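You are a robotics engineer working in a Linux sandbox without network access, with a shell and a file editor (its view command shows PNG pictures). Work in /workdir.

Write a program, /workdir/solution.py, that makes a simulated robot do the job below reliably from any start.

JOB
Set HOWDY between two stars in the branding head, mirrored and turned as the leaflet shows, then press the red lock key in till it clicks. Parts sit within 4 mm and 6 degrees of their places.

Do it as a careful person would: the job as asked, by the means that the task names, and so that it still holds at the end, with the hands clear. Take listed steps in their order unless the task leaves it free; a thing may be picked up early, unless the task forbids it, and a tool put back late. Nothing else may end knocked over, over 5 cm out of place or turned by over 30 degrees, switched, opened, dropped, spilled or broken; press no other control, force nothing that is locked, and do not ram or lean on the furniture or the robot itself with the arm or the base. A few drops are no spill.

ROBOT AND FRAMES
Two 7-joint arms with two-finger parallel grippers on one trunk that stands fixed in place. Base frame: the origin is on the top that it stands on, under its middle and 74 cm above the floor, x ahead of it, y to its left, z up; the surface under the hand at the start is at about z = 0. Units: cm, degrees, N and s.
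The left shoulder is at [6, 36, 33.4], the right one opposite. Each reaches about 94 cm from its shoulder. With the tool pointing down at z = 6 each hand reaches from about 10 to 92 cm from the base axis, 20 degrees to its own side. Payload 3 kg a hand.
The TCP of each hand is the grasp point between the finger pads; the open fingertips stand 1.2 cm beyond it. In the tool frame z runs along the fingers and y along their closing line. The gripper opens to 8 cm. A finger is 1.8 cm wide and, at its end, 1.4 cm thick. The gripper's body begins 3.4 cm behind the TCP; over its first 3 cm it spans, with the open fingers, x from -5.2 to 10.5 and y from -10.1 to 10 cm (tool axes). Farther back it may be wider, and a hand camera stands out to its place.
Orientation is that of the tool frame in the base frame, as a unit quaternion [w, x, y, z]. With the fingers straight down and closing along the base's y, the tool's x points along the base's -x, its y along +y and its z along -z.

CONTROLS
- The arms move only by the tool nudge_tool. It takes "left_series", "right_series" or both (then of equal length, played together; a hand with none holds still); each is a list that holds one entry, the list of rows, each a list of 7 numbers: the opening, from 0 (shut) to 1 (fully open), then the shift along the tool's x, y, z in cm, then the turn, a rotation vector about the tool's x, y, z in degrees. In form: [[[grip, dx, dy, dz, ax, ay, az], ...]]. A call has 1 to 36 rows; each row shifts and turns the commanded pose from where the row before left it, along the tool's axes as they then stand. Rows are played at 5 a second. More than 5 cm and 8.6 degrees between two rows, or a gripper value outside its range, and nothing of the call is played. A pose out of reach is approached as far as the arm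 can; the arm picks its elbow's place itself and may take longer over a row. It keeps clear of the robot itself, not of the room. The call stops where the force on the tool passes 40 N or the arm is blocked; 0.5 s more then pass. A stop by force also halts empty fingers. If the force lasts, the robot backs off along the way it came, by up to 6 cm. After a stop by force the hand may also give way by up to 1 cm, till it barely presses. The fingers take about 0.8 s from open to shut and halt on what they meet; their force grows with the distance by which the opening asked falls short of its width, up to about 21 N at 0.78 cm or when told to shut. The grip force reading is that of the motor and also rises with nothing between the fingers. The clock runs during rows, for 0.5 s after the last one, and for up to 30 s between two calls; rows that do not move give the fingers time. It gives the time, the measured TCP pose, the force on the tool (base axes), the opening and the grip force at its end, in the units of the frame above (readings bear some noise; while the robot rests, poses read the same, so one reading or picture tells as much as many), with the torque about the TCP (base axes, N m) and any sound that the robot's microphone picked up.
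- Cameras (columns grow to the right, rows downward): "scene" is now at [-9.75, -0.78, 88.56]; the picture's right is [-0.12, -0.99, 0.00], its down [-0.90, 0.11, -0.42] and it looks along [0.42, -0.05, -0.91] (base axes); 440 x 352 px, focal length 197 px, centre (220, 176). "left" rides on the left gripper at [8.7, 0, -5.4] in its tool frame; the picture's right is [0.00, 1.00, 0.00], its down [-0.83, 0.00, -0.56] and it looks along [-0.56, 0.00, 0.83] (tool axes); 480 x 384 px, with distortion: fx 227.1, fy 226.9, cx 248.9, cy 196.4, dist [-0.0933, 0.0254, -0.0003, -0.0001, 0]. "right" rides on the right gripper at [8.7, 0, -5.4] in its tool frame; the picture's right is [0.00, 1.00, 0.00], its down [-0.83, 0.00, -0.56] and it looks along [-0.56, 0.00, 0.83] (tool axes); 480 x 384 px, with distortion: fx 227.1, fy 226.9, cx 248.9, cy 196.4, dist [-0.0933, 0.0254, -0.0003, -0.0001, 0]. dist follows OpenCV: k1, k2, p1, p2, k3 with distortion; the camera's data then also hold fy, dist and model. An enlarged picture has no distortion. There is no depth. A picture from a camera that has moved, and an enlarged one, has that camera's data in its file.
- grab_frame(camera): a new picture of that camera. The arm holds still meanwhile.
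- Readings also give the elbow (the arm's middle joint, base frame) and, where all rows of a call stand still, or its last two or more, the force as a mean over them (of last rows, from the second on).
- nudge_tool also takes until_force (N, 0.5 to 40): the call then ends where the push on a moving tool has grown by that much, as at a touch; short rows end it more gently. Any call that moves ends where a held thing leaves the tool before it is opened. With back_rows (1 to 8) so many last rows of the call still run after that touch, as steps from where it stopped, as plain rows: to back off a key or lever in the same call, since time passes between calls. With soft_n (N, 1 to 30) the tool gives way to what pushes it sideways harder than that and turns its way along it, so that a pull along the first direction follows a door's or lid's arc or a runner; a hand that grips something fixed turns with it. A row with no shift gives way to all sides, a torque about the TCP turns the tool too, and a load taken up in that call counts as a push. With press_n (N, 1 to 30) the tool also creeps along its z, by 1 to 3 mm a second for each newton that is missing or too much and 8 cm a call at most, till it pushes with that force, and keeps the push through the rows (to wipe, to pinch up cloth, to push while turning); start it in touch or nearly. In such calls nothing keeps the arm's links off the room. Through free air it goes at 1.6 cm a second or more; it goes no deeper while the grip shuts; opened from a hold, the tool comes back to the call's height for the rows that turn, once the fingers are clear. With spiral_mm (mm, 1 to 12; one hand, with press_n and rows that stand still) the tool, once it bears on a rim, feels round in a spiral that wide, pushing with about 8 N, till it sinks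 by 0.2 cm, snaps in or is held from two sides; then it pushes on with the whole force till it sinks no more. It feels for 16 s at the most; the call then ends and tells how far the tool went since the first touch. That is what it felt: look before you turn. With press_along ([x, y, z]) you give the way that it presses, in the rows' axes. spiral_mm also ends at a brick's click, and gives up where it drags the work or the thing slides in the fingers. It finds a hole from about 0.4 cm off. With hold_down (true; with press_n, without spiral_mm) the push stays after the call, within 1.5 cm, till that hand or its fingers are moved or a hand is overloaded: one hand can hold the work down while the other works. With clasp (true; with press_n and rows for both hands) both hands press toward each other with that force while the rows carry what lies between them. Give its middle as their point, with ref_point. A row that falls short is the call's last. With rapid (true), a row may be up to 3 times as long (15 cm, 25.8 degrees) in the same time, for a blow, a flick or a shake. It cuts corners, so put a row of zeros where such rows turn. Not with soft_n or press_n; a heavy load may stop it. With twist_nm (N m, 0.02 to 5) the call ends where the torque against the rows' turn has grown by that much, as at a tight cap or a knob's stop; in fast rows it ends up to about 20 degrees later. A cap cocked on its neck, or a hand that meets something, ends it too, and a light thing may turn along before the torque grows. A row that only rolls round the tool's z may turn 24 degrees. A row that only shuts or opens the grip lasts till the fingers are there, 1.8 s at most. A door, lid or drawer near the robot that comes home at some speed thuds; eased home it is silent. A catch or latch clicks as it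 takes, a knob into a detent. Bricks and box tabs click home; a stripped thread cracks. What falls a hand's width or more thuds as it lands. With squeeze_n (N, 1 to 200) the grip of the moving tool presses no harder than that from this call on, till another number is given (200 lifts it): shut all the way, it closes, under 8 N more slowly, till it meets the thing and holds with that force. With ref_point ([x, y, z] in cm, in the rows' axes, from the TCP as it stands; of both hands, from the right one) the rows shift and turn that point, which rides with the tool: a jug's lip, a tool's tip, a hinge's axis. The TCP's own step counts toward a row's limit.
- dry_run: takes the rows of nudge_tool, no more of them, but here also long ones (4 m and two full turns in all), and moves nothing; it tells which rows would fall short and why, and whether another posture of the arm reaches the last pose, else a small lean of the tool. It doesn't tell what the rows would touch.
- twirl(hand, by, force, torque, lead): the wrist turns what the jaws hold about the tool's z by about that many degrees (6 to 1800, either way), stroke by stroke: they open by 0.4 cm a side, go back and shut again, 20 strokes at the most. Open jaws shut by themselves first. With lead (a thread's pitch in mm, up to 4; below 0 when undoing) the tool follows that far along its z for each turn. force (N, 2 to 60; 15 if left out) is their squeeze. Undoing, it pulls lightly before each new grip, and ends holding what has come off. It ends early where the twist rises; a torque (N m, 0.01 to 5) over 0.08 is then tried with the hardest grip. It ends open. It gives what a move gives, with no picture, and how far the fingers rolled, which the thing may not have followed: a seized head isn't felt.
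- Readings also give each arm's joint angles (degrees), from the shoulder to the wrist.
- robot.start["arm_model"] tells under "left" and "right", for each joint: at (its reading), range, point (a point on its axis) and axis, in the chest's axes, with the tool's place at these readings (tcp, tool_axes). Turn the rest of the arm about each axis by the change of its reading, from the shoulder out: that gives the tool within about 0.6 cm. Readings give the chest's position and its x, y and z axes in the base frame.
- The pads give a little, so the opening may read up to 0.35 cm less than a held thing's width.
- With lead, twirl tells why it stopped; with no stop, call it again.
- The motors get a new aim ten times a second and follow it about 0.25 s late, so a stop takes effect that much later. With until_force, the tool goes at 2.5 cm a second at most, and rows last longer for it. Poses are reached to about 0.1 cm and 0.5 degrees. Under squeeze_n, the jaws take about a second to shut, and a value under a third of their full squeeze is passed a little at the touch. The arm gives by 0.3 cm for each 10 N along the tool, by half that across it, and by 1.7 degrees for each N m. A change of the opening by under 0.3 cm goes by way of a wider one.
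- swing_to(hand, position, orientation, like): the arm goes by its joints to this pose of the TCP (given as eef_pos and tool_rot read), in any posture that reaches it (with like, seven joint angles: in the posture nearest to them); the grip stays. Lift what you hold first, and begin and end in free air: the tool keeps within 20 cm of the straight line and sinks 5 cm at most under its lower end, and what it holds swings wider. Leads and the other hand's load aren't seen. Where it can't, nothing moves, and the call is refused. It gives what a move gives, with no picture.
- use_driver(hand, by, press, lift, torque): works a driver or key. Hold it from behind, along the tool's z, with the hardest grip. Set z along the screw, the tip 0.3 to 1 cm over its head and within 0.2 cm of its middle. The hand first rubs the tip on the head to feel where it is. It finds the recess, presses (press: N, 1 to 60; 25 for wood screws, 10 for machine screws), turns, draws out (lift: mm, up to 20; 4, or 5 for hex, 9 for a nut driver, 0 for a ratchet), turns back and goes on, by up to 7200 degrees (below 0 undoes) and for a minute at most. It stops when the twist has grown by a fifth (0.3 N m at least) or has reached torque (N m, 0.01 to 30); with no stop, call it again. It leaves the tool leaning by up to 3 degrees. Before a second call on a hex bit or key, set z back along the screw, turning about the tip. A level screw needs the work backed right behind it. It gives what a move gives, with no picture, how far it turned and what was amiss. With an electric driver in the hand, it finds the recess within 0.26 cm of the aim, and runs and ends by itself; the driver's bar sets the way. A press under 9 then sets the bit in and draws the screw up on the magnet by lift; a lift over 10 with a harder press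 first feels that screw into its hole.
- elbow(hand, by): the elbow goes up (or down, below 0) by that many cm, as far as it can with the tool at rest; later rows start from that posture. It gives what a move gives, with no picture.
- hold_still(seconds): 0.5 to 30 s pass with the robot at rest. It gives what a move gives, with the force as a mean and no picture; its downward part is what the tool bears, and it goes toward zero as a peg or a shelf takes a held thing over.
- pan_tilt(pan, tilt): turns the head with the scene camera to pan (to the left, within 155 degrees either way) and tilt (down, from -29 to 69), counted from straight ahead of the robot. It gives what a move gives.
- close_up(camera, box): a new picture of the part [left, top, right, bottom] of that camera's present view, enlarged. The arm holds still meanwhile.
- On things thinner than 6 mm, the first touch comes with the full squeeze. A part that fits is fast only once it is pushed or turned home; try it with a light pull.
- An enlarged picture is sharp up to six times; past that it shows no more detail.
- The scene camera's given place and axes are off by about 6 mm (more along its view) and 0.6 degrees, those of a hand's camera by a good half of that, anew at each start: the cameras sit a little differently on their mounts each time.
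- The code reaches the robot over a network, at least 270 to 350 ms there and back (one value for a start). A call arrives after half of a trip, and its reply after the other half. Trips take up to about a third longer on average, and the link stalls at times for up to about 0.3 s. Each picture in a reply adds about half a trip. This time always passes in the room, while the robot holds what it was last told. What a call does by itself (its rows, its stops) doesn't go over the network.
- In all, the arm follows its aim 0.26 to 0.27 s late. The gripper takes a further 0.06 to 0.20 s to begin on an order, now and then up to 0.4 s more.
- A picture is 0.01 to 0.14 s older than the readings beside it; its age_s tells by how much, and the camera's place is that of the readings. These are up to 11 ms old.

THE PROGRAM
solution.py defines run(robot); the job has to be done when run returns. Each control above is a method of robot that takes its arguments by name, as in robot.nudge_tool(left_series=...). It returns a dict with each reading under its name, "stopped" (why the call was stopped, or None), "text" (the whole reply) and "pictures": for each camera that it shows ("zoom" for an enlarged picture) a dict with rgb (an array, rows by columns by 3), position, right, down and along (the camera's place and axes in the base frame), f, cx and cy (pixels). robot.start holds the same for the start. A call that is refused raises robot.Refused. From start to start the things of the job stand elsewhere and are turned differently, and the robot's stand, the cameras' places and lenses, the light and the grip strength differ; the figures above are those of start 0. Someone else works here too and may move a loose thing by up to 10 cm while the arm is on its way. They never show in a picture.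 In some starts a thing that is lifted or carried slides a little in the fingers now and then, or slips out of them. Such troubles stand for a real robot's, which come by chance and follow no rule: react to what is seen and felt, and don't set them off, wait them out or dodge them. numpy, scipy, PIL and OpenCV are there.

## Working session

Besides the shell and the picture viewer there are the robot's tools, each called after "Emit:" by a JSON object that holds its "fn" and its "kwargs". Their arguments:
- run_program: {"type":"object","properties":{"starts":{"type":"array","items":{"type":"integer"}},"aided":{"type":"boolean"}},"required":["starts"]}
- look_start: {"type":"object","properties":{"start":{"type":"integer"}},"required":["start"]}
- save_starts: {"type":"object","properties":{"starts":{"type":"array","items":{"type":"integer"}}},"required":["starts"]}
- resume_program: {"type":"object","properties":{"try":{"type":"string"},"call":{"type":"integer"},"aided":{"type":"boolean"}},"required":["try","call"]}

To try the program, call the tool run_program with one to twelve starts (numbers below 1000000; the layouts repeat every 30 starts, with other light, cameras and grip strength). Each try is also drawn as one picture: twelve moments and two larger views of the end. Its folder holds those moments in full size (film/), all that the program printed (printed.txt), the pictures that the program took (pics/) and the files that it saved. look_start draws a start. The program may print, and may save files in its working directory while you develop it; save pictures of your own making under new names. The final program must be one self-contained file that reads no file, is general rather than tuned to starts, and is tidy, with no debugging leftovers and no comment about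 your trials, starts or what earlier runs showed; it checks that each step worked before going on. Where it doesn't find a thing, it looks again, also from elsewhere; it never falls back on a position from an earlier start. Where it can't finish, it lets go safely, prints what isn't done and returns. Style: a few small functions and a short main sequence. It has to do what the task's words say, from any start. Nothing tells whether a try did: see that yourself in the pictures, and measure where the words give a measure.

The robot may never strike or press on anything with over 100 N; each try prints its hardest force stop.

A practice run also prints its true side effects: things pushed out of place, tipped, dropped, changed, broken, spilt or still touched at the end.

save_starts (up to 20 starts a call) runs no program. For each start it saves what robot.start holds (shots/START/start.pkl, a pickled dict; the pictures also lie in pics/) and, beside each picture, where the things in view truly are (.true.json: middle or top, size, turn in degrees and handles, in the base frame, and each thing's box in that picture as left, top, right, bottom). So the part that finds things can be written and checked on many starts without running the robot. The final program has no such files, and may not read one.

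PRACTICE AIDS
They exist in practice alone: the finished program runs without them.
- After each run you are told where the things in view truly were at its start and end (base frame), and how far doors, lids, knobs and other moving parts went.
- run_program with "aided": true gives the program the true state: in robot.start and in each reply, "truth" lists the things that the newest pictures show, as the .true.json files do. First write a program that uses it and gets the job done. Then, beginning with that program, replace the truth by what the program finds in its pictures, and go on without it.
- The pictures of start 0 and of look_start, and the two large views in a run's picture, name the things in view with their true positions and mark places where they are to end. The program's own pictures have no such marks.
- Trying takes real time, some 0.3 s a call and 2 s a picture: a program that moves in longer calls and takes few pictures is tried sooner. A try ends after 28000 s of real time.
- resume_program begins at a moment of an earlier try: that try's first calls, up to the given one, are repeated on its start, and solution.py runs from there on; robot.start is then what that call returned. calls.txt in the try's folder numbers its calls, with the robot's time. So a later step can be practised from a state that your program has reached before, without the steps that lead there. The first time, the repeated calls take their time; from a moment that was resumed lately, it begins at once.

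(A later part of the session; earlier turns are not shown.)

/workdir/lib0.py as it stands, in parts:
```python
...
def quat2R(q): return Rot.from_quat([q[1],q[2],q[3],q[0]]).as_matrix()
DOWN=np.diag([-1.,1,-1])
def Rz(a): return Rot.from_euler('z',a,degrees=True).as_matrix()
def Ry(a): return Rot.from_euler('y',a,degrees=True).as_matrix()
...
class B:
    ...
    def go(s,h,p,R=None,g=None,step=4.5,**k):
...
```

View /workdir/pics/a.png

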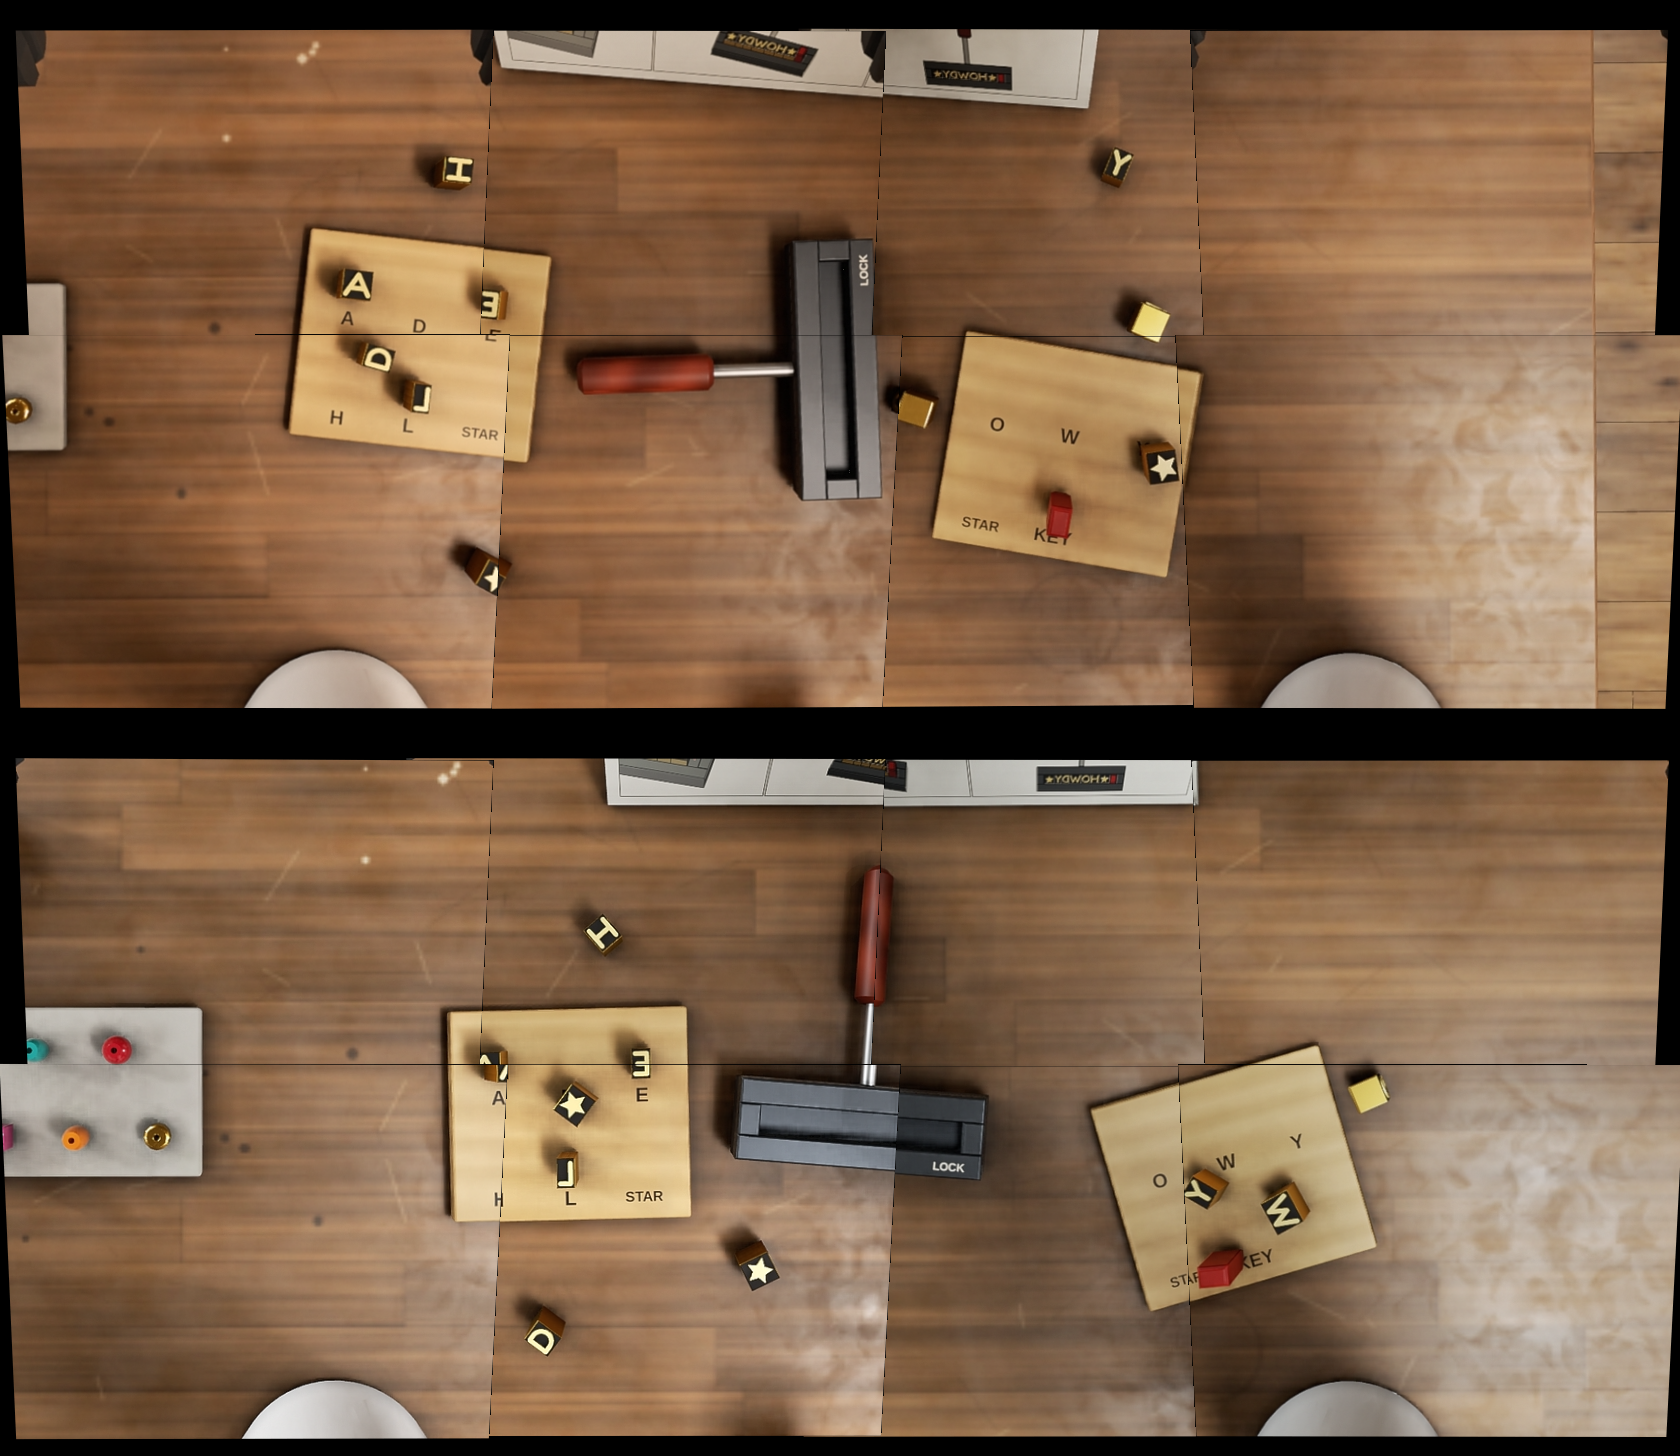

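View /workdir/pics/b.png

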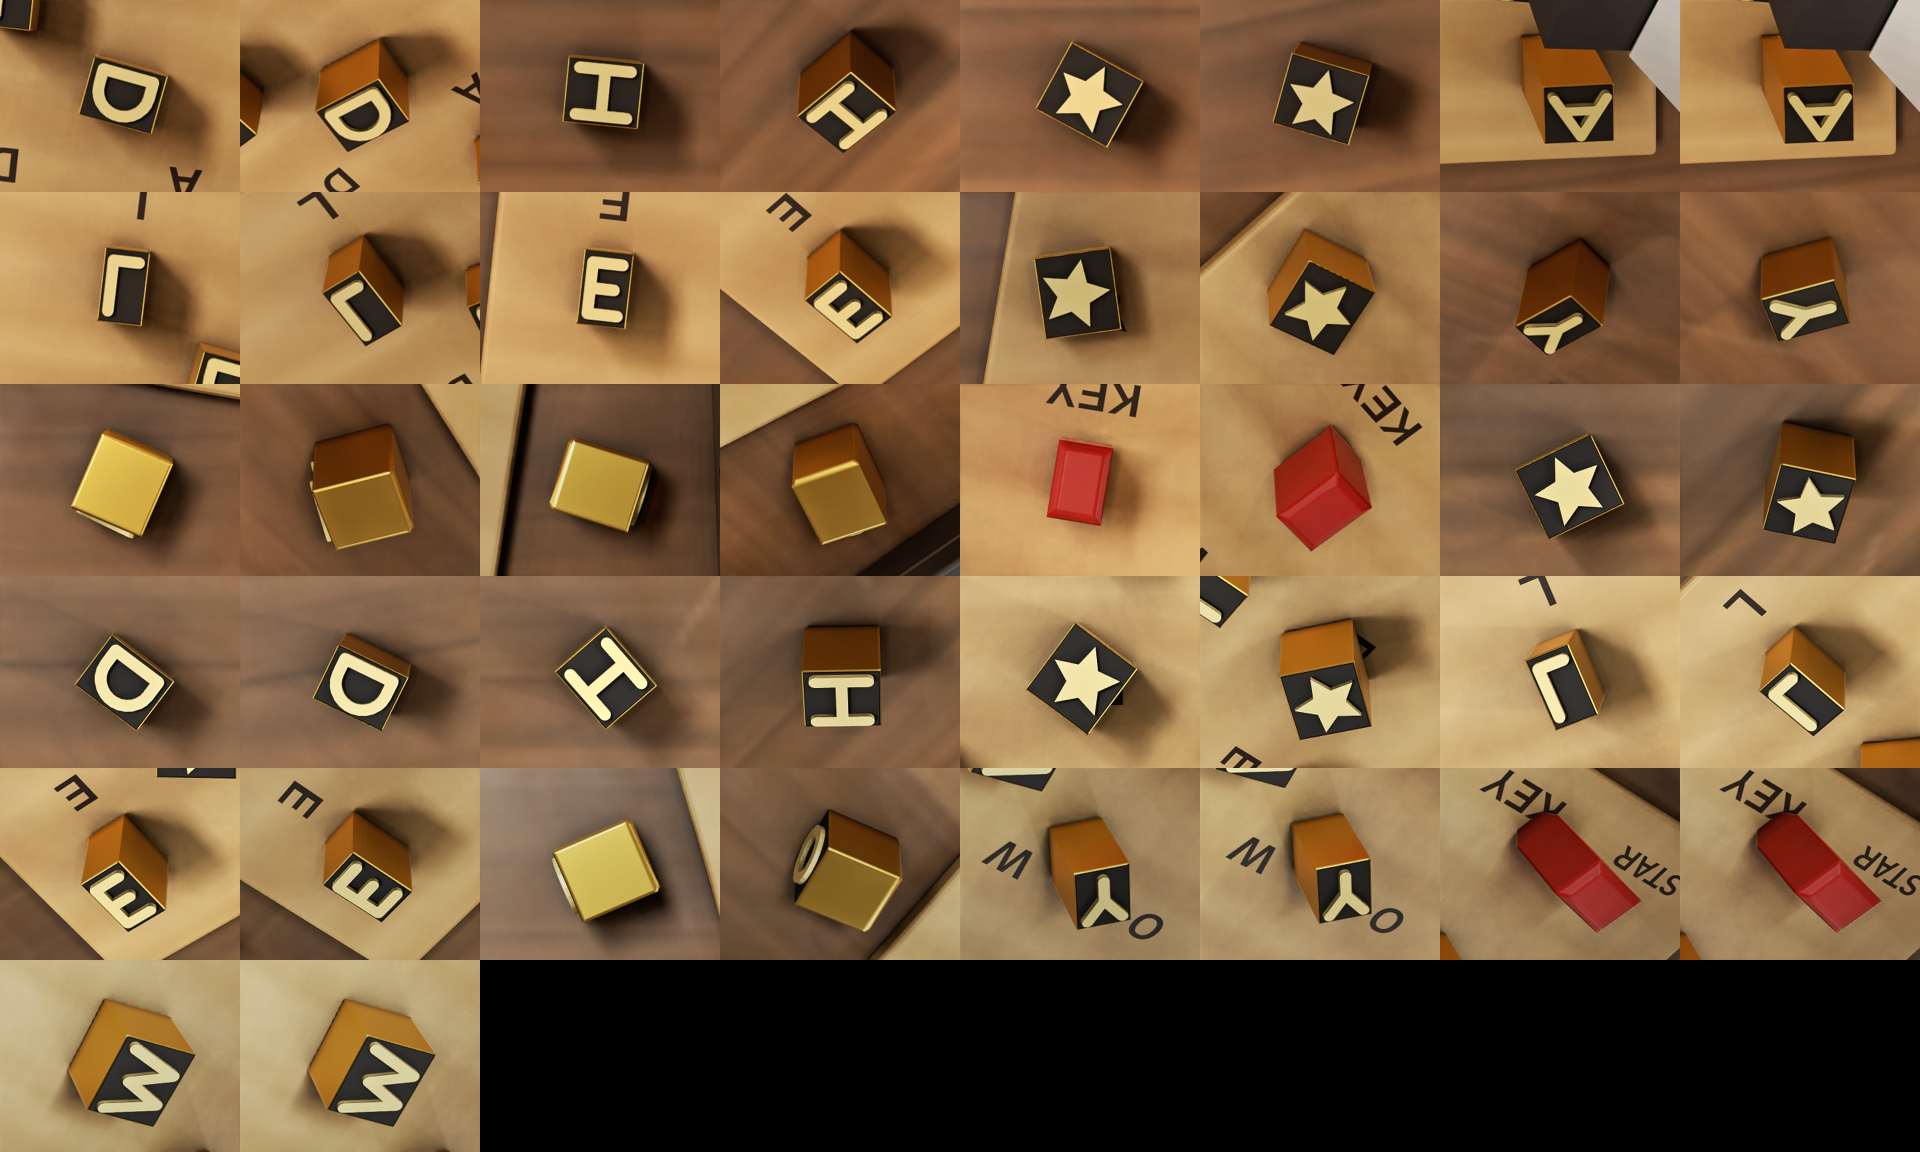

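```bash
cd /workdir; grep -- '->' runs/006_start8/printed.txt | head -34 | cut -c1-150
cat > kin.py <<'E'
import numpy as np,pickle
from scipy.spatial.transform import Rotation as Rot
class Arm:
    def __init__(s,start,h):
        m=start['arm_model'][h]; s.at=np.array(m['at']); s.lim=np.array(m['range'])
        s.pt=np.array(m['point'])+start['chest position']; s.ax=np.array(m['axis']); s.ax/=np.linalg.norm(s.ax,axis=1)[:,None]
        s.tcp=np.array(m['tcp'])+start['chest position']; s.R=np.array(m['tool_axes']).T
    def fk(s,q):
        R=np.eye(3);t=np.zeros(3);P=[];A=[]
        for p,a,d in zip(s.pt,s.ax,np.radians(q-s.at)):
            P.append(R@p+t);A.append(R@a)
            Q=Rot.from_rotvec(a*d).as_matrix(); t=t+R@(p-Q@p); R=R@Q
        return R@s.tcp+t,R@s.R,np.array(P),np.array(A)
if __name__=='__main__':
    st=pickle.load(open('shots/8/start.pkl','rb'))
    np.set_printoptions(precision=3,suppress=True)
    for h in('left','right'):
        a=Arm(st,h); print(h); 
        for x in a.fk(np.zeros(7)):print(x)
E
python3 kin.py
```

```text
left -> [59.88 13.71 32.  ] [59.9, 13.87, 32.09] None [18.4, 6.5, 4.0, 112.0, -0.5, 61.4, 22.7] 1.1 []
right -> [ 50.93 -27.75  32.  ] [50.73, -27.8, 31.99] None [5.4, -15.1, 4.8, 137.1, 1.5, 57.9, 9.2] 2.6 []
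left -> [43.15 42.   31.15] [43.23, 41.96, 31.44] None [3.4, -11.1, -10.3, 131.0, -4.7, 87.6, -4.8] 5.2 []
right -> [ 43.15 -42.    31.15] [43.39, -41.85, 31.32] None [-2.0, -10.7, -5.0, 131.0, -3.8, 87.3, -5.5] 6.8 []
left -> [43.15 42.   31.15] [43.02, 41.99, 31.04] None [3.4, -10.9, -10.3, 131.5, -4.8, 87.5, -4.8] 7.9 []
left -> [43.15 14.   31.15] [43.07, 13.81, 30.87] None [18.0, -3.1, 7.5, 123.5, 11.8, 85.2, 21.9] 12.4 []
left -> [36. 48. 32.] [35.88, 47.79, 32.01] None [-2.7, -43.2, -17.7, 157.6, -13.3, 65.0, -10.2] 17.1 []
right -> [ 43.15 -42.    31.15] [43.19, -42.03, 31.13] None [-2.1, -10.5, -5.0, 131.1, -4.2, 87.5, -5.5] 18.2 []
right -> [ 43.15 -14.    31.15] [43.08, -14.26, 31.18] None [12.7, -3.6, 12.0, 123.7, 12.3, 85.7, 20.7] 22.1 []
right -> [ 36. -48.  32.] [35.99, -48.06, 31.97] None [-7.6, -42.0, -13.6, 157.6, -9.9, 63.8, -13.2] 26.1 []
left -> [37.51 33.4  20.9 ] [37.62, 33.51, 21.02] None [9.9, -10.8, -6.5, 148.0, 0.8, 72.4, 3.5] 28.8 []
left -> [29.47 39.64 21.43] [29.77, 39.54, 21.47] None [43.3, -85.1, -62.6, 173.9, -61.9, 89.1, -9.4] 32.1 []
left -> [50.51 27.5  20.1 ] [50.84, 27.52, 19.71] None [117.5, -49.7, -99.2, 118.7, -35.2, 88.2, 40.3] 34.9 []
left -> [42.47 33.74 20.63] [42.31, 33.69, 20.84] None [74.9, -64.8, -74.0, 155.2, -65.2, 73.1, -0.2] 38.6 []
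left -> [22.01 25.1  20.1 ] [22.06, 24.97, 20.36] None [73.4, -59.1, -60.3, 169.9, -28.5, 80.2, 55.3] 41.5 []
left -> [13.97 31.34 20.63] [20.0, 26.63, 20.14] None [78.9, -91.1, -70.4, 173.8, -49.2, 101.8, 63.0] 44.4 []
left -> [42.51 34.8  20.9 ] [20.01, 26.63, 20.14] None [78.9, -91.1, -70.4, 173.8, -49.2, 101.7, 63.0] 46.0 []
left -> [34.47 41.04 21.43] [20.01, 26.63, 20.14] None [78.9, -91.1, -70.4, 173.8, -49.2, 101.7, 63.0] 47.5 []
left -> [34.71 30.5  20.9 ] [34.86, 30.66, 20.7] None [89.9, -77.1, -79.2, 147.2, -48.2, 101.0, 59.1] 49.7 []
left -> [26.67 36.74 21.43] [28.04, 35.55, 21.45] None [56.2, -90.6, -63.2, 173.7, -60.5, 98.3, 9.7] 52.6 []
left -> [41.21 24.5  20.9 ] [41.43, 24.61, 20.75] None [105.3, -54.3, -86.0, 135.8, -36.4, 86.2, 51.1] 55.1 []
left -> [33.17 30.74 21.43] [33.29, 30.69, 21.42] None [68.7, -79.1, -66.0, 168.7, -64.8, 83.7, 8.0] 58.2 []
left -> [38. 20. 25.] [37.89, 20.21, 24.99] None [90.3, -57.9, -63.3, 155.2, -53.1, 70.8, 67.2] 60.9 []
left -> [44.86 -1.06 17.06] [44.92, -1.39, 17.07] None [157.5, -59.9, -106.8, 105.0, -30.2, 81.5, 63.7] 63.0 []
left -> [35.95 -1.06 16.86] [35.88, -0.78, 16.83] None [145.3, -38.1, -95.6, 138.5, -52.6, 50.8, 87.7] 65.8 []
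left -> [40.73 -5.19 17.06] [38.93, -3.41, 16.98] None [163.7, -72.3, -92.2, 112.2, -65.6, 100.9, 42.8] 68.9 []
left -> [40.73  3.72 16.86] [40.64, 3.69, 16.92] None [137.1, -81.0, -86.3, 135.4, -81.4, 86.3, 2.5] 72.0 []
left -> [40.29 -1.21 17.62] [40.23, -1.24, 17.56] None [150.2, -73.7, -86.9, 133.4, -92.4, 91.9, -56.2] 75.4 []
left -> [50.05 -1.38 17.62] [50.0, -1.47, 17.71] None [162.0, -73.3, -94.7, 97.3, -63.3, 100.4, 33.5] 79.8 []
left -> [41.05  7.62 17.62] [41.17, 7.81, 17.47] None [140.7, -74.3, -88.1, 125.3, -62.9, 97.8, 40.3] 82.5 []
left -> [36. 48. 32.] [35.99, 48.3, 32.04] None [51.8, -82.8, -55.3, 151.6, -55.3, 98.8, 28.2] 85.8 []
right -> [ 30.11 -22.3   20.9 ] [30.14, -22.11, 20.63] None [13.5, -18.8, 9.8, 156.7, 14.5, 70.7, 13.5] 88.1 []
right -> [ 22.07 -28.54  21.43] [24.23, -26.78, 21.54] None [-30.3, -98.6, 64.9, 173.7, 60.1, 107.1, -63.5] 91.3 []
right -> [ 50.71 -19.6   20.1 ] [26.26, -26.18, 21.44] None [-35.2, -91.3, 66.1, 169.6, 59.7, 102.8, -61.6] 92.9 []
left
[ -2.808  35.993 124.117]
[[ 1.  0. -0.]
 [-0.  1. -0.]
 [ 0.  0.  1.]]
[[  6.     35.99   33.41 ]
 [  6.     35.99   33.41 ]
 [  6.     35.986  65.018]
 [ 14.246  35.99   65.014]
 [  5.997  35.99  103.417]
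 [  5.997  35.99  103.417]
 [ -2.808  35.985 114.117]]
[[ 0.  0. -1.]
 [ 0.  1.  0.]
 [ 0.  0. -1.]
 [ 0.  1.  0.]
 [ 0.  0. -1.]
 [ 0.  1.  0.]
 [ 0.  0. -1.]]
right
[ -2.8   -36.015 124.109]
[[ 1.  0.  0.]
 [-0.  1. -0.]
 [-0.  0.  1.]]
[[  6.    -36.01   33.41 ]
 [  6.    -36.01   33.41 ]
 [  6.005 -36.007  65.013]
 [ 14.251 -36.014  65.01 ]
 [  6.003 -36.011 103.409]
 [  6.003 -36.011 103.409]
 [ -2.8   -36.005 114.109]]
[[ 0.  0.  1.]
 [ 0.  1.  0.]
 [-0. -0.  1.]
 [ 0.  1.  0.]
 [ 0. -0.  1.]
 [ 0.  1.  0.]
 [ 0. -0.  1.]]
```

```bash
cd /workdir; cat lib0.py > solution.py; cat >> solution.py <<'E'
def run(robot):
    b=B(robot); h='right'
    def show(t,r):
        b.last=r; print(t,r['time'],r[h+'_eef_pos'],r[h+'_tool_rot'],r[h+'_wrist_force'],r[h+'_gripper_width'],r['stopped'])
    def row(*rows,**k): return robot.nudge_tool(right_series=[[list(map(float,r)) for r in rows]],**k)
    b.go('left',[40,42,33],DOWN)
    b.go(h,[45,-30,25],DOWN)
    for i in range(3): show('hold',robot.hold_still(seconds=0.5))
    show('zero',row([1,0,0,0,0,0,0]))
    show('x',row(*[[1,4,0,0,0,0,0]]*2))
    show('zero',row([1,0,0,0,0,0,0]))
    show('hold',robot.hold_still(seconds=1))
    show('x',row(*[[1,-4,0,0,0,0,0]]*2,*[[1,0,0,0,0,0,0]]*3))
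    show('hold',robot.hold_still(seconds=1))
    for i in range(3): show('small',row([1,0.05,0,0,0,0,0],[1,0,0,0,0,0,0]))
    for i in range(3): show('small',row([1,0,0.05,0,0,0,0],[1,0,0,0,0,0,0]))
    for i in range(3): show('small',row([1,-0.05,0,0,0,0,0],[1,0,0,0,0,0,0]))
    r=robot.dry_run(right_series=[[[1,0,30,10,0,0,0],[1,0,0,0,0,0,170],[1,30,0,0,0,0,0]]]); print(r)
    r=robot.dry_run(right_series=[[[1,0,30,10,0,0,0],[1,0,0,0,0,0,-90]]]); print({k:v for k,v in r.items() if k!='truth'})
    r=robot.swing_to(hand=h,position=[50,-42,20],orientation=[0,0,1,0],like=[0,0,0,140,0,40,0]); print(r['text']); b.last=r
    show('hold',robot.hold_still(seconds=1))
    # probe the table with tilted tool
    for g,tilt in [(1,0),(0,0),(.25,0),(.25,30),(.25,40),(.25,50),(.25,55),(.25,60),(.25,-20),(.25,-30),(.25,-35),(.25,-40),(.25,-45)]:
        R=Rz(0)@Ry(tilt)@DOWN
        b.go(h,[47,-44,6],R,g=g)
        show('hold',robot.hold_still(seconds=0.5))
        d=R.T@[0,0,-0.15]
        r=row(*[[g,*d,0,0,0]]*36,until_force=3); show(f'TOUCH {g} {tilt}',r); print(r[h+'_wrist_torque'])
        b.go(h,[47,-44,6],R,g=g)
    print(r['text'])
E
```

```text
(no output)
```

Emit:
{"fn": "run_program", "kwargs": {"starts": [0]}}

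```text
start 0: the program ran to its end; ended at 165 s after 76 calls; force stops 0; side effects: none; picture: runs/007_start0/film.png
truly, at the start (base frame, cm): branding head middle [39.6, -2.0, 1.4], turned -90.0 degrees; star type middle [21.0, 1.4, 1.2], turned -24.0 degrees; letter y type middle [48.1, -14.7, 1.2], turned 34.0 degrees; letter w type middle [37.5, -20.9, 2.0], turned -34.0 degrees; letter o type middle [46.4, -20.3, 1.2], turned 174.0 degrees; star type middle [18.9, 20.8, 1.2], turned -105.0 degrees; howdy hat brand leaflet middle [64.4, 3.4, 13.3], turned -90.0 degrees; type board middle [31.4, -25.6, 0.4], turned -95.0 degrees; type board middle [32.8, 19.7, 0.4], turned -102.0 degrees
truly, at the end (base frame, cm): branding head middle [39.6, -2.0, 1.4], turned -90.0 degrees; star type middle [21.0, 1.4, 1.2], turned -24.0 degrees; letter y type middle [48.1, -14.7, 1.2], turned 34.0 degrees; star type middle [18.9, 20.8, 1.2], turned -105.0 degrees; type board middle [31.4, -25.6, 0.4], turned -95.0 degrees; bead board middle [34.0, 54.0, 0.8], turned -90.0 degrees; sample hat pin middle [51.5, 65.5, 11.5], turned -90.0 degrees; type board middle [32.8, 19.7, 0.4], turned -102.0 degrees
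002, 0.97, 0.0] [-0.2, -0.7, -0.7] 2.02 None
TOUCH 0.25 -30 147.5 [47.48, -44.31, 2.5] [0.224, 0.002, 0.975, 0.008] [-0.6, 0.1, 0.5] 2.02 None
[-0.02, -0.01, 0.01]
right -> [ 47. -44.   6.] [47.39, -44.32, 3.31] None [-38.1, 30.7, 22.7, 159.3, 2.7, -32.7, -23.3] 148.5 []
right -> [ 47. -44.   6.] [47.45, -44.28, 3.44] None [-37.4, 30.2, 22.0, 159.3, 1.9, -32.4, -22.4] 149.5 []
hold 150.8 [47.44, -44.29, 3.43] [0.228, 0.002, 0.974, 0.008] [0.0, -0.8, -0.2] 2.02 None
TOUCH 0.25 -35 153.2 [47.42, -44.29, 2.81] [0.229, -0.001, 0.973, 0.012] [0.2, 1.0, -0.4] 2.02 None
[0.0, 0.04, 0.0]
right -> [ 47. -44.   6.] [47.4, -44.28, 3.12] None [-39.7, 31.3, 23.7, 159.1, 2.2, -32.7, -24.1] 154.3 []
right -> [ 47. -44.   6.] [47.52, -44.3, 3.32] None [-39.8, 30.9, 23.9, 159.1, 2.2, -32.2, -23.9] 155.4 []
hold 156.7 [47.53, -44.3, 3.32] [0.229, -0.001, 0.973, 0.012] [-0.1, 0.8, -0.4] 2.02 None
TOUCH 0.25 -40 158.3 [47.39, -44.22, 3.07] [0.229, -0.001, 0.973, 0.012] [-0.3, -0.6, 1.0] 2.02 None
[-0.01, 0.02, -0.03]
right -> [ 47. -44.   6.] [47.44, -44.25, 3.25] None [-38.9, 30.8, 22.8, 159.2, 1.3, -32.4, -22.9] 159.4 []
right -> [ 47. -44.   6.] [47.44, -44.27, 3.35] None [-39.9, 31.1, 23.2, 159.3, 0.1, -32.9, -22.6] 160.4 []
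hold 161.7 [47.44, -44.27, 3.35] [0.234, -0.001, 0.972, 0.016] [-0.1, 0.3, 0.6] 2.02 None
TOUCH 0.25 -45 164.0 [47.27, -44.34, 2.88] [0.23, -0.001, 0.973, 0.017] [-0.5, 0.2, -0.6] 2.02 None
[0.03, 0.01, -0.03]
right -> [ 47. -44.   6.] [47.3, -44.32, 3.05] None [-40.4, 31.6, 23.8, 159.1, 1.1, -32.7, -23.6] 165.1 []
time: 164.0
left_eef_pos: [40.07, 42.07, 32.99]
left_tool_rot: [0.0, 0.0, 1.0, 0.0]
left_wrist_force: [-0.2, 0.2, 0.9]
left_wrist_torque: [-0.01, -0.01, 0.01]
left_gripper_width: 8.02
left_grasp_force: 0.1
left_joint angles: [1.4, -37.1, -10.7, 153.3, -7.2, 63.5, -3.9]
left_elbow: [-6.71, 37.9, 63.34]
right_eef_pos: [47.27, -44.34, 2.88]
right_tool_rot: [0.23, -0.001, 0.973, 0.017]
right_wrist_force: [-0.5, 0.2, -0.6]
right_wrist_torque: [0.03, 0.01, -0.03]
right_gripper_width: 2.02
right_grasp_force: 0.0
right_joint angles: [-42.1, 32.4, 25.7, 159.0, 3.0, -33.0, -25.9]
right_elbow: [25.6, -48.96, 56.02]
right hand out of reach, approached as far as the arm can: row 7 (row 7: joint 6 at its end (1 is at the shoulder); short by 0.3 cm and 0.0 degrees)
right joints allow a turn about the tool's z of: [150.0, -200.0]
chest position: [0.0, -0.0, 33.39]
chest axes: [[1.0, 0.0, 0.0], [0.0, 1.0, 0.0], [0.0, 0.0, 1.0]]
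head pan, tilt: [-7.1, 65.1]
```

```bash
cd /workdir; grep -v -- '->' runs/007_start0/printed.txt | cut -c1-900 | head -60
```

```text
hold 5.3 [44.96, -30.01, 25.06] [0.0, 0.0, 1.0, 0.0] [-0.2, 0.4, -0.2] 7.98 None
hold 6.6 [44.96, -30.01, 25.06] [0.0, 0.0, 1.0, 0.0] [0.7, -0.3, 1.0] 7.98 None
hold 8.0 [44.96, -30.01, 25.05] [0.0, 0.0, 1.0, 0.0] [-1.1, -0.8, 0.2] 7.98 None
zero 9.1 [44.96, -30.01, 25.05] [0.0, 0.0, 1.0, 0.0] [0.2, 0.5, 0.0] 7.98 None
x 10.4 [37.05, -30.01, 24.88] [0.003, 0.0, 1.0, 0.0] [-0.1, -1.0, -1.2] 7.98 None
zero 11.4 [37.08, -30.02, 24.89] [0.0, 0.0, 1.0, 0.0] [0.2, 0.2, -0.4] 7.98 None
hold 13.3 [37.08, -30.02, 24.89] [0.0, 0.0, 1.0, 0.0] [0.2, -0.5, 0.1] 7.98 None
x 15.2 [44.97, -30.06, 24.93] [0.0, 0.0, 1.0, 0.0] [0.4, -0.8, -1.0] 7.98 None
hold 17.0 [44.95, -30.06, 24.93] [0.0, 0.0, 1.0, 0.0] [0.1, 0.2, 1.4] 7.98 None
small 18.2 [44.96, -30.06, 24.93] [0.0, 0.0, 1.0, 0.0] [-0.8, -0.2, -0.1] 7.98 None
small 19.5 [44.84, -30.04, 24.99] [0.0, 0.0, 1.0, 0.0] [0.1, 0.3, -0.9] 7.98 None
small 20.9 [44.85, -30.05, 24.99] [0.0, 0.0, 1.0, 0.0] [-0.4, 0.5, -0.5] 7.98 None
small 22.1 [44.85, -30.05, 24.99] [0.0, 0.0, 1.0, 0.0] [0.4, 0.1, -1.0] 7.98 None
small 23.4 [44.88, -29.95, 25.01] [0.0, 0.0, 1.0, 0.0] [0.1, -0.2, -0.2] 7.98 None
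small 24.6 [44.88, -29.95, 25.01] [0.0, 0.0, 1.0, 0.0] [0.2, -1.3, 0.2] 7.98 None
small 25.9 [44.89, -29.84, 24.99] [0.0, 0.0, 1.0, 0.0] [0.4, -0.3, 0.9] 7.98 None
small 27.2 [44.98, -29.88, 24.97] [0.0, 0.0, 1.0, 0.0] [0.2, -0.1, -1.1] 7.98 None
small 28.4 [44.98, -29.87, 24.98] [0.0, 0.0, 1.0, 0.0] [0.2, 0.1, -0.3] 7.98 None
{'stopped': None, 'text': "right hand would fall short: row 2, 3 (row 2: the arm would meet the robot's body; short by 0.0 cm and 52.0 degrees; another posture of the arm reaches the last pose)", 'right hand would fall short': "row 2, 3 (row 2: the arm would meet the robot's body; short by 0.0 cm and 52.0 degrees; another posture of the arm reaches the last pose)", 'pictures': {}}
{'stopped': None, 'text': 'every row is in reach', 'every row is in reach': '', 'pictures': {}}
time: 30.5
left_eef_pos: [40.1, 42.04, 33.0]
left_tool_rot: [0.0, 0.0, 1.0, 0.0]
left_wrist_force: [-1.0, 0.3, 0.3]
left_wrist_torque: [0.02, 0.01, -0.02]
left_gripper_width: 8.02
left_grasp_force: 0.1
left_joint angles: [1.5, -37.1, -10.7, 153.3, -7.2, 63.5, -3.8]
left_elbow: [-6.8, 37.99, 63.54]
right_eef_pos: [49.99, -42.07, 20.02]
right_tool_rot: [0.0, -0.003, 1.0, 0.003]
right_wrist_force: [0.4, 0.0, -0.2]
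right_wrist_torque: [-0.01, -0.02, -0.02]
right_gripper_width: 7.98
right_grasp_force: 0.1
right_joint angles: [-2.2, -5.4, -5.8, 146.9, -0.4, 38.5, -7.9]
right_elbow: [11.31, -36.95, 65.52]
chest position: [0.0, -0.0, 33.39]
chest axes: [[1.0, 0.0, 0.0], [0.0, 1.0, 0.0], [0.0, 0.0, 1.0]]
head pan, tilt: [-7.1, 65.1]
hold 32.3 [50.0, -42.03, 20.04] [0.002, -0.002, 1.0, 0.001] [0.5, 0.3, 0.1] 7.98 None
hold 35.2 [46.94, -43.98, 5.87] [-0.002, 0.002, 1.0, 0.001] [0.1, -0.5, 0.7] 7.98 None
TOUCH 1 0 42.8 [46.93, -43.97, 1.23] [-0.002, 0.002, 1.0, 0.001] [-0.1, 0.3, 1.1] 7.98 stopped in row 34 (right hand): the force on the tool changed by as much as was asked; the commanded pose now lies on the row's line, as far along as the tool got
[-0.06, 0.01, 0.0]
hold 47.1 [47.09, -44.03, 6.0] [0.001, -0.003, 1.0, 0.002] [0.4, -0.2, -0.3] 0.01 None
TOUCH 0 0 54.7 [47.08, -44.02, 1.25] [0.001, -0.002, 1.0, 0.002] [0.6, -0.5, 0.4] 0.01 stopped in row 34 (right hand): the force on the tool changed by as much as was asked; the commanded pose now lies on the row's line, as far along as the tool got
[0.03, 0.01, 0.0]
hold 58.9 [47.0, -43.99, 6.02] [0.0, 0.003, 1.0, -0.002] [-1.4, -0.6, 0.2] 2.02 None
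TOUCH 0.25 0 66.7 [46.91, -44.05, 1.24] [0.0, 0.003, 1.0, -0.002] [0.1, -0.8, 0.0] 2.02 stopped in row 34 (right hand): the force on the tool changed by as much as was asked; the commanded pose now lies on the row's line, as far along as the tool got
[0.0, -0.03, 0.02]
hold 71.0 [47.03, -43.99, 6.05] [-0.258, 0.0, 0.966, 0.001] [0.6, 0.0, -0.2] 2.02 None
TOUCH 0.25 30 78.4 [46.94, -44.0, 1.51] [-0.258, 0.0, 0.966, 0.001] [0.0, -0.4, 0.2] 2.02 stopped in row 33 (right hand): the force on the tool changed by as much as was asked; the commanded pose now lies on the row's line, as far along as the tool got
[-0.01, 0.02, -0.02]
hold 82.2 [47.07, -43.94, 5.99] [-0.344, 0.0, 0.939, 0.002] [-0.2, 0.0, 1.3] 2.02 None
TOUCH 0.25 40 89.5 [47.22, -43.88, 1.52] [-0.344, 0.0, 0.939, 0.002] [-0.1, -0.1, 0.2] 2.02 stopped in row 32 (right hand): the force on the tool changed by as much as was asked; the commanded pose now lies on the row's line, as far along as the tool got
[-0.02, -0.04, -0.02]
hold 93.6 [46.96, -43.98, 5.98] [-0.423, 0.001, 0.906, 0.001] [-1.4, 0.0, -0.1] 2.02 None
TOUCH 0.25 50 100.9 [46.78, -44.03, 1.49] [-0.423, 0.0, 0.906, 0.001] [0.1, -0.2, 1.0] 2.02 stopped in row 32 (right hand): the force on the tool changed by as much as was asked; the commanded pose now lies on the row's line, as far along as the tool got
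[-0.03, 0.02, -0.01]
hold 104.6 [47.08, -44.0, 5.95] [-0.462, -0.001, 0.887, -0.006] [0.6, 0.1, -0.3] 2.02 None
```

```bash
cd /workdir; grep -A1 -E 'TOUCH' runs/007_start0/printed.txt | cut -c1-120 | tail -22;  grep -- '->' runs/007_start0/printed.txt | tail -22 | cut -c1-120 | awk 'NR%2==1'
```

```text
[-0.03, 0.02, -0.01]
--
TOUCH 0.25 55 111.5 [46.95, -44.06, 1.7] [-0.462, -0.001, 0.887, -0.005] [-0.7, 0.5, 1.2] 2.02 stopped in row 31 (right 
[0.0, -0.05, 0.0]
--
TOUCH 0.25 60 121.1 [46.99, -43.98, 2.29] [-0.501, 0.0, 0.865, 0.002] [-0.8, -0.4, 0.0] 2.02 stopped in row 26 (right ha
[0.05, -0.02, -0.04]
--
TOUCH 0.25 -20 134.6 [47.14, -43.88, 1.46] [0.171, -0.002, 0.985, 0.001] [0.4, -0.2, 0.8] 2.02 stopped in row 33 (right 
[0.01, 0.01, -0.04]
--
TOUCH 0.25 -30 147.5 [47.48, -44.31, 2.5] [0.224, 0.002, 0.975, 0.008] [-0.6, 0.1, 0.5] 2.02 None
[-0.02, -0.01, 0.01]
--
TOUCH 0.25 -35 153.2 [47.42, -44.29, 2.81] [0.229, -0.001, 0.973, 0.012] [0.2, 1.0, -0.4] 2.02 None
[0.0, 0.04, 0.0]
--
TOUCH 0.25 -40 158.3 [47.39, -44.22, 3.07] [0.229, -0.001, 0.973, 0.012] [-0.3, -0.6, 1.0] 2.02 None
[-0.01, 0.02, -0.03]
--
TOUCH 0.25 -45 164.0 [47.27, -44.34, 2.88] [0.23, -0.001, 0.973, 0.017] [-0.5, 0.2, -0.6] 2.02 None
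[0.03, 0.01, -0.03]
right -> [ 47. -44.   6.] [47.0, -43.99, 6.02] None [-4.3, 14.2, -5.6, 152.0, 4.7, 13.9, -14.0] 57.5 []
right -> [ 47. -44.   6.] [47.01, -44.01, 6.05] None [-0.9, 23.4, -8.2, 130.7, -1.6, 55.7, -8.1] 69.7 []
right -> [ 47. -44.   6.] [47.04, -43.93, 5.98] None [-0.8, 29.2, -7.9, 122.2, -1.9, 68.8, -7.8] 80.9 []
right -> [ 47. -44.   6.] [46.98, -43.97, 6.0] None [-0.7, 35.1, -7.7, 114.2, -2.4, 80.6, -7.6] 92.2 []
right -> [ 47. -44.   6.] [47.08, -44.01, 5.97] None [-0.4, 38.5, -7.6, 109.6, -3.1, 86.7, -7.2] 103.2 []
right -> [ 47. -44.   6.] [47.04, -43.95, 5.97] None [-0.9, 42.0, -7.3, 105.1, -2.8, 92.8, -7.7] 113.6 []
right -> [ 47. -44.   6.] [47.09, -43.92, 5.95] None [-36.4, 20.0, 25.6, 160.4, 12.2, -18.2, -26.1] 125.8 []
right -> [ 47. -44.   6.] [47.02, -44.06, 6.02] None [-37.2, 24.8, 22.1, 162.6, 0.4, -32.7, -19.2] 137.2 []
right -> [ 47. -44.   6.] [47.45, -44.28, 3.44] None [-37.4, 30.2, 22.0, 159.3, 1.9, -32.4, -22.4] 149.5 []
right -> [ 47. -44.   6.] [47.52, -44.3, 3.32] None [-39.8, 30.9, 23.9, 159.1, 2.2, -32.2, -23.9] 155.4 []
right -> [ 47. -44.   6.] [47.44, -44.27, 3.35] None [-39.9, 31.1, 23.2, 159.3, 0.1, -32.9, -22.6] 160.4 []
```

```bash
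cd /workdir; python3 - <<'E'
import pickle,numpy as np
from lib0 import *
np.set_printoptions(precision=3,suppress=True)
for s in range(8):
    d=pickle.load(open(f'shots/{s}/start.pkl','rb'))
    for h in('left','right'):
        c=d['pictures'][h];R=quat2R(d[h+'_tool_rot'])
        print(s,h,R.T@(c['position']-d[h+'_eef_pos']),R.T@c['along'],R.T@c['right'],c['f'],c['cx'],c['cy'],c['dist'][:2],c['rgb'].shape)
E
cat > lib1.py <<'E'
import cv2
import numpy as np
from scipy.spatial.transform import Rotation

UP = np.array([0.0, 0.0, 1.0])

def turn(axis, degrees):
    return Rotation.from_euler(axis, degrees, degrees=True).as_matrix()

def pose(place=(0, 0, 0), axes=np.eye(3)):
    frame = np.eye(4)
    frame[:3, :3], frame[:3, 3] = axes, place
    return frame

def apply(frame, points):
    return np.asarray(points, float) @ frame[:3, :3].T + frame[:3, 3]

def tool_axes(yaw, lean=0):
    return turn('z', yaw) @ turn('y', lean + 180)

def gap(a, b):
    step = np.linalg.inv(a) @ b
    return step[:3, 3], Rotation.from_matrix(step[:3, :3]).as_rotvec(degrees=True)

class View:
    def __init__(self, picture, mount=np.eye(4)):
        self.rgb = picture['rgb']
        axes = np.column_stack([picture[k] for k in ('right', 'down', 'along')])
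        self.given = pose(picture['position'], Rotation.from_matrix(axes).as_matrix())
        self.frame = self.given @ mount
        self.focal = np.array([picture['f'], picture.get('fy', picture['f'])])
        self.centre = np.array([picture['cx'], picture['cy']])
        self.dist = picture.get('dist', np.zeros(5))

    def project(self, points):
        local = (np.asarray(points, float) - self.frame[:3, 3]) @ self.frame[:3, :3]
        flat = local[..., :2] / np.maximum(local[..., 2:], 0.1)
        r2 = (flat ** 2).sum(-1, keepdims=True)
        return self.centre + self.focal * flat * (1 + self.dist[0] * r2 + self.dist[1] * r2 ** 2)

class Arm:
    def __init__(self, robot, name):
        self.robot, self.name, self.state = robot, name, robot.start
        self.side = 1 if name == 'left' else -1
        model = robot.start['arm_model'][name]
        chest = pose(robot.start['chest position'], np.transpose(robot.start['chest axes']))
        self.at, self.limits = np.array(model['at']), np.array(model['range'])
        self.points = apply(chest, model['point'])
        self.axes = np.array(model['axis']) @ chest[:3, :3].T
        self.axes /= np.linalg.norm(self.axes, axis=1, keepdims=True)
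        self.tip = chest @ pose(model['tcp'], Rotation.from_matrix(np.transpose(model['tool_axes'])).as_matrix())
        self.lens = View(robot.start['pictures'][name])
        self.camera = np.linalg.inv(self.tcp) @ self.lens.given
        self.mount = np.eye(4)
        self.opening = 8.0

    def read(self, what):
        return self.state[f'{self.name}_{what}']

    @property
    def tcp(self):
        return pose(self.read('eef_pos'), Rotation.from_quat(np.roll(self.read('tool_rot'), -1)).as_matrix())

    def forward(self, joints):
        frame, screws = np.tile(np.eye(4), (len(joints), 1, 1)), []
        for point, axis, angle in zip(self.points, self.axes, (joints - self.at).T):
            screws.append((frame[:, :3, :3] @ point + frame[:, :3, 3], frame[:, :3, :3] @ axis))
            step = np.tile(np.eye(4), (len(joints), 1, 1))
            step[:, :3, :3] = Rotation.from_rotvec(np.outer(angle, axis), degrees=True).as_matrix()
            step[:, :3, 3] = point - step[:, :3, :3] @ point
            frame = frame @ step
        return frame @ self.tip, screws

    def postures(self, goals):
        goals = np.reshape(goals, (-1, 4, 4))
        out = goals[:, :2, 3] - 15 * goals[:, :2, 2] - self.points[0, :2]
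        bearing = np.degrees(np.arctan2(out[:, 1], out[:, 0]))
        yaw = np.degrees(np.arctan2(-goals[:, 0, 1], goals[:, 1, 1]))
        joints = np.tile([0.0, 20, 0, 115, 0, 50, 0], (len(goals), 1))
        joints[:, 0], joints[:, 6] = -self.side * bearing, self.side * (yaw - bearing)
        for _ in range(30):
            frames, screws = self.forward(joints)
            twist = Rotation.from_matrix(goals[:, :3, :3] @ frames[:, :3, :3].transpose(0, 2, 1)).as_rotvec()
            error = np.hstack([goals[:, :3, 3] - frames[:, :3, 3], 30 * twist])
            jacobian = np.stack([np.hstack([np.cross(a, frames[:, :3, 3] - p), 30 * a]) for p, a in screws], 2)
            jacobian[:, :, 2] = 0
            normal = jacobian.transpose(0, 2, 1)
            step = np.degrees(np.linalg.solve(normal @ jacobian + 2 * np.eye(7), normal @ error[..., None])[..., 0])
            joints += step / np.maximum(1, np.abs(step).max(1, keepdims=True) / 20)
            if np.abs(step).max() < 0.02:
                break
        middle = self.limits[6].mean()
        joints[:, 6] = (joints[:, 6] - middle + 180) % 360 + middle - 180
        room = np.minimum(joints - self.limits[:, 0], self.limits[:, 1] - joints).min(1)
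        room = np.minimum(room, 110 - np.abs(joints[:, 4]))
        return joints, np.where(np.linalg.norm(error, axis=1) < 0.3, room, -99)

    def route(self, start, goal):
        ends, _ = self.postures([start, goal])
        ends[0, 6] += 360 * np.round((self.read('joint angles')[6] - ends[0, 6]) / 360)
        share = np.linspace(0, 1, 13)
        path, _ = self.forward(ends[0] + np.outer(share, ends[1] - ends[0]))
        path[:, 2, 3] = start[2, 3] + share * (goal[2, 3] - start[2, 3])
        return [*path[1:-1], goal]

    def rows(self, start, path, cm=4.5, degrees=8.0):
        rows = []
        for goal in path:
            shift, twist = gap(start, goal)
            count = int(max(1, np.ceil(np.linalg.norm(shift) / cm), np.ceil(np.linalg.norm(twist) / degrees)))
            back = Rotation.from_rotvec(-twist / count, degrees=True).as_matrix()
            for _ in range(count):
                rows.append([self.opening / 8, *(shift / count).tolist(), *(twist / count).tolist()])
                shift = back @ shift
            start = goal
        return rows

    def play(self, rows, **options):
        for first in range(0, len(rows), 36):
            self.state = self.robot.nudge_tool(**{f'{self.name}_series': [rows[first:first + 36]]}, **options)
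            if self.state['stopped']:
                return False
        return True

    def move(self, *path, cm=4.5, **options):
        return self.play(self.rows(self.tcp, [*path, path[-1]], cm), **options)

    def travel(self, goal):
        self.move(*self.route(self.tcp, goal))
        print(self.name, np.round(goal[:3, 3], 1), self.read('eef_pos'), self.read('joint angles'), np.round(self.postures(goal)[0][0]), self.state['time'], self.state['stopped'])

    def viewpoint(self, target, yaw, lean, distance):
        axes = tool_axes(yaw, lean)
        return pose(target - axes @ apply(self.camera, [0, 0, distance]), axes)

    def look(self, target, size):
        self.lens.frame = self.tcp @ self.camera @ self.mount
        depth = (target - self.lens.frame[:3, 3]) @ self.lens.frame[:3, 2]
        half = max(size / 2 * self.lens.focal[0] / depth, 40) * np.array([1, 0.8])
        half = np.minimum(half, [240, 192])
        middle = np.clip(self.lens.project(target), half, [480, 384] - half)
        box = np.round([*(middle - half), *(middle + half)]).astype(int).tolist()
        self.reply = self.robot.close_up(camera=self.name, box=box)
        return View(self.reply['pictures']['zoom'], self.mount)
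E
cat lib1.py > solution.py; cat >> solution.py <<'E'
import pickle
LOG=[];TR={}
def keep(a,tag):
    r=a.reply
    LOG.append(dict(tag=tag,hand=a.name,pic=r['pictures']['zoom'],tcp=a.tcp))
    for t in (r['truth']['things'] if isinstance(r['truth'],dict) else r['truth']):
        TR[(t['name'],tuple(np.round(np.array(t['centre'][:2])/1.5)))]=t
def park(a): a.travel(pose([33,63*a.side,38],tool_axes(20*a.side,10)))
def best(a,P,yaws,lean,d):
    G=[a.viewpoint(P,y,lean,d) for y in yaws]; q,room=a.postures(G)
    sc=np.minimum(room,25)-0.02*np.abs(q[:,6]-a.read('joint angles')[6])-np.array([100*(g[0,3]+max(0,-15*g[0,2])>52) for g in G])
    i=np.argmax(sc); return G[i],sc[i]
def run(robot):
    arms=[Arm(robot,h) for h in('left','right')]
    for a in sorted(arms,key=lambda a:a.side*a.tcp[1,3],reverse=True):
        t=a.tcp; t[2,3]=max(t[2,3],34); a.move(t); park(a)
    for a in arms:
        for y in (48,24,0):
            a.travel(pose([38,y*a.side,40],tool_axes(0,28))@pose(-a.camera[:3,3]))
            for x in (23,45): a.look(np.array([x,y*a.side,1]),33); keep(a,'tile')
        park(a)
    things=list(TR.values())
    head=[t for t in things if t['name']=='branding head'][0]
    an=head['yaw']; c=np.array(head['centre'])+turn('z',an)@[0,-7.6,0]; c[2]=2.4; lock=c+turn('z',an)@[6.8,-1.9,0]
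    todo=[t for t in things if t['name'].endswith('type') or t['name']=='lock key']
    for a,o in (arms,arms[::-1]):
        s=a.side
        for yaw,tilt,off in [(0,34,(0,0)),(0,0,(0,0)),(-90,34,(0,0)),(-90,0,(0,0)),(-160,20,(0,0)),(-45,20,(-7,0)),(-45,20,(0,9*s))]:
            a.travel(a.viewpoint(lock+np.r_[off,0],yaw*s,tilt,24))
            a.look(lock,6); keep(a,('lock',head))
            if tilt==34: a.look(c,22); keep(a,('head',head))
        for t in list(todo):
            P=np.array(t['centre']); r=[np.hypot(*(P-b.points[0])[:2]) for b in (a,o)]
            if abs(r[0]-50)>abs(r[1]-50): continue
            todo.remove(t)
            if t['name'][7:9] in('a ','e ','l ') and np.random.rand()<.6:continue
            g,sc=best(a,P,np.arange(0,360,30),34,26)
            if sc<3: print('NO top',t); continue
            a.travel(g); a.look(P,7); keep(a,('top',t))
            for k in range(4 if t['tilt'] else 1):
                g,sc=best(a,P,np.arange(-30,31,15)+90*k if t['tilt'] else np.arange(0,360,30),-5,22)
                if sc<3 or (min(r[1],r[0])<26): print('NO obl',t); continue
                a.travel(g); a.look(P,6); keep(a,('obl',t))
        park(a)
    pickle.dump(dict(log=LOG,things=things,start={k:v for k,v in robot.start.items() if k!='truth'}),open('data.pkl','wb'))
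E
```

```text
0 left [ 8.63 -0.15 -5.32] [-0.561  0.001  0.828] [ 0.001  1.    -0.001] 227.1 248.9 196.4 [-0.093  0.025] (384, 480, 3)
0 right [ 8.62 -0.01 -5.28] [-0.561  0.001  0.828] [ 0.002  1.    -0.001] 227.1 248.9 196.4 [-0.093  0.025] (384, 480, 3)
1 left [ 8.73  0.11 -5.33] [-0.562  0.001  0.827] [ 0.     1.    -0.001] 227.1 248.9 196.4 [-0.093  0.025] (384, 480, 3)
1 right [ 8.671 -0.014 -5.293] [-0.562  0.001  0.827] [-0.001  1.    -0.002] 227.1 248.9 196.4 [-0.093  0.025] (384, 480, 3)
2 left [ 8.66 -0.15 -5.31] [-0.563  0.002  0.827] [ 0.002  1.    -0.001] 227.1 248.9 196.4 [-0.093  0.025] (384, 480, 3)
2 right [ 8.63 -0.03 -5.28] [-0.562  0.001  0.827] [ 0.001  1.    -0.001] 227.1 248.9 196.4 [-0.093  0.025] (384, 480, 3)
3 left [ 8.67 -0.1  -5.33] [-0.562 -0.     0.827] [-0.001  1.    -0.   ] 227.1 248.9 196.4 [-0.093  0.025] (384, 480, 3)
3 right [ 8.63  0.03 -5.31] [-0.562 -0.001  0.827] [-0.001  1.    -0.   ] 227.1 248.9 196.4 [-0.093  0.025] (384, 480, 3)
4 left [ 8.66  0.13 -5.33] [-0.564 -0.001  0.826] [-0.     1.     0.001] 227.1 248.9 196.4 [-0.093  0.025] (384, 480, 3)
4 right [ 8.67  0.02 -5.27] [-0.564 -0.001  0.826] [-0.     1.     0.001] 227.1 248.9 196.4 [-0.093  0.025] (384, 480, 3)
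5 left [ 8.63  0.11 -5.33] [-0.562 -0.001  0.827] [-0.001  1.     0.   ] 227.1 248.9 196.4 [-0.093  0.025] (384, 480, 3)
5 right [ 8.68  0.02 -5.29] [-0.562 -0.001  0.827] [-0.     1.     0.001] 227.1 248.9 196.4 [-0.093  0.025] (384, 480, 3)
6 left [ 8.69 -0.09 -5.32] [-0.563 -0.001  0.826] [-0.001  1.     0.   ] 227.1 248.9 196.4 [-0.093  0.025] (384, 480, 3)
6 right [ 8.63 -0.01 -5.27] [-0.563 -0.     0.826] [-0.     1.     0.001] 227.1 248.9 196.4 [-0.093  0.025] (384, 480, 3)
7 left [ 8.65 -0.08 -5.35] [-0.562  0.001  0.827] [ 0.     1.    -0.001] 227.1 248.9 196.4 [-0.093  0.025] (384, 480, 3)
7 right [ 8.65  0.01 -5.31] [-0.562  0.001  0.827] [ 0.     1.    -0.001] 227.1 248.9 196.4 [-0.093  0.025] (384, 480, 3)
```

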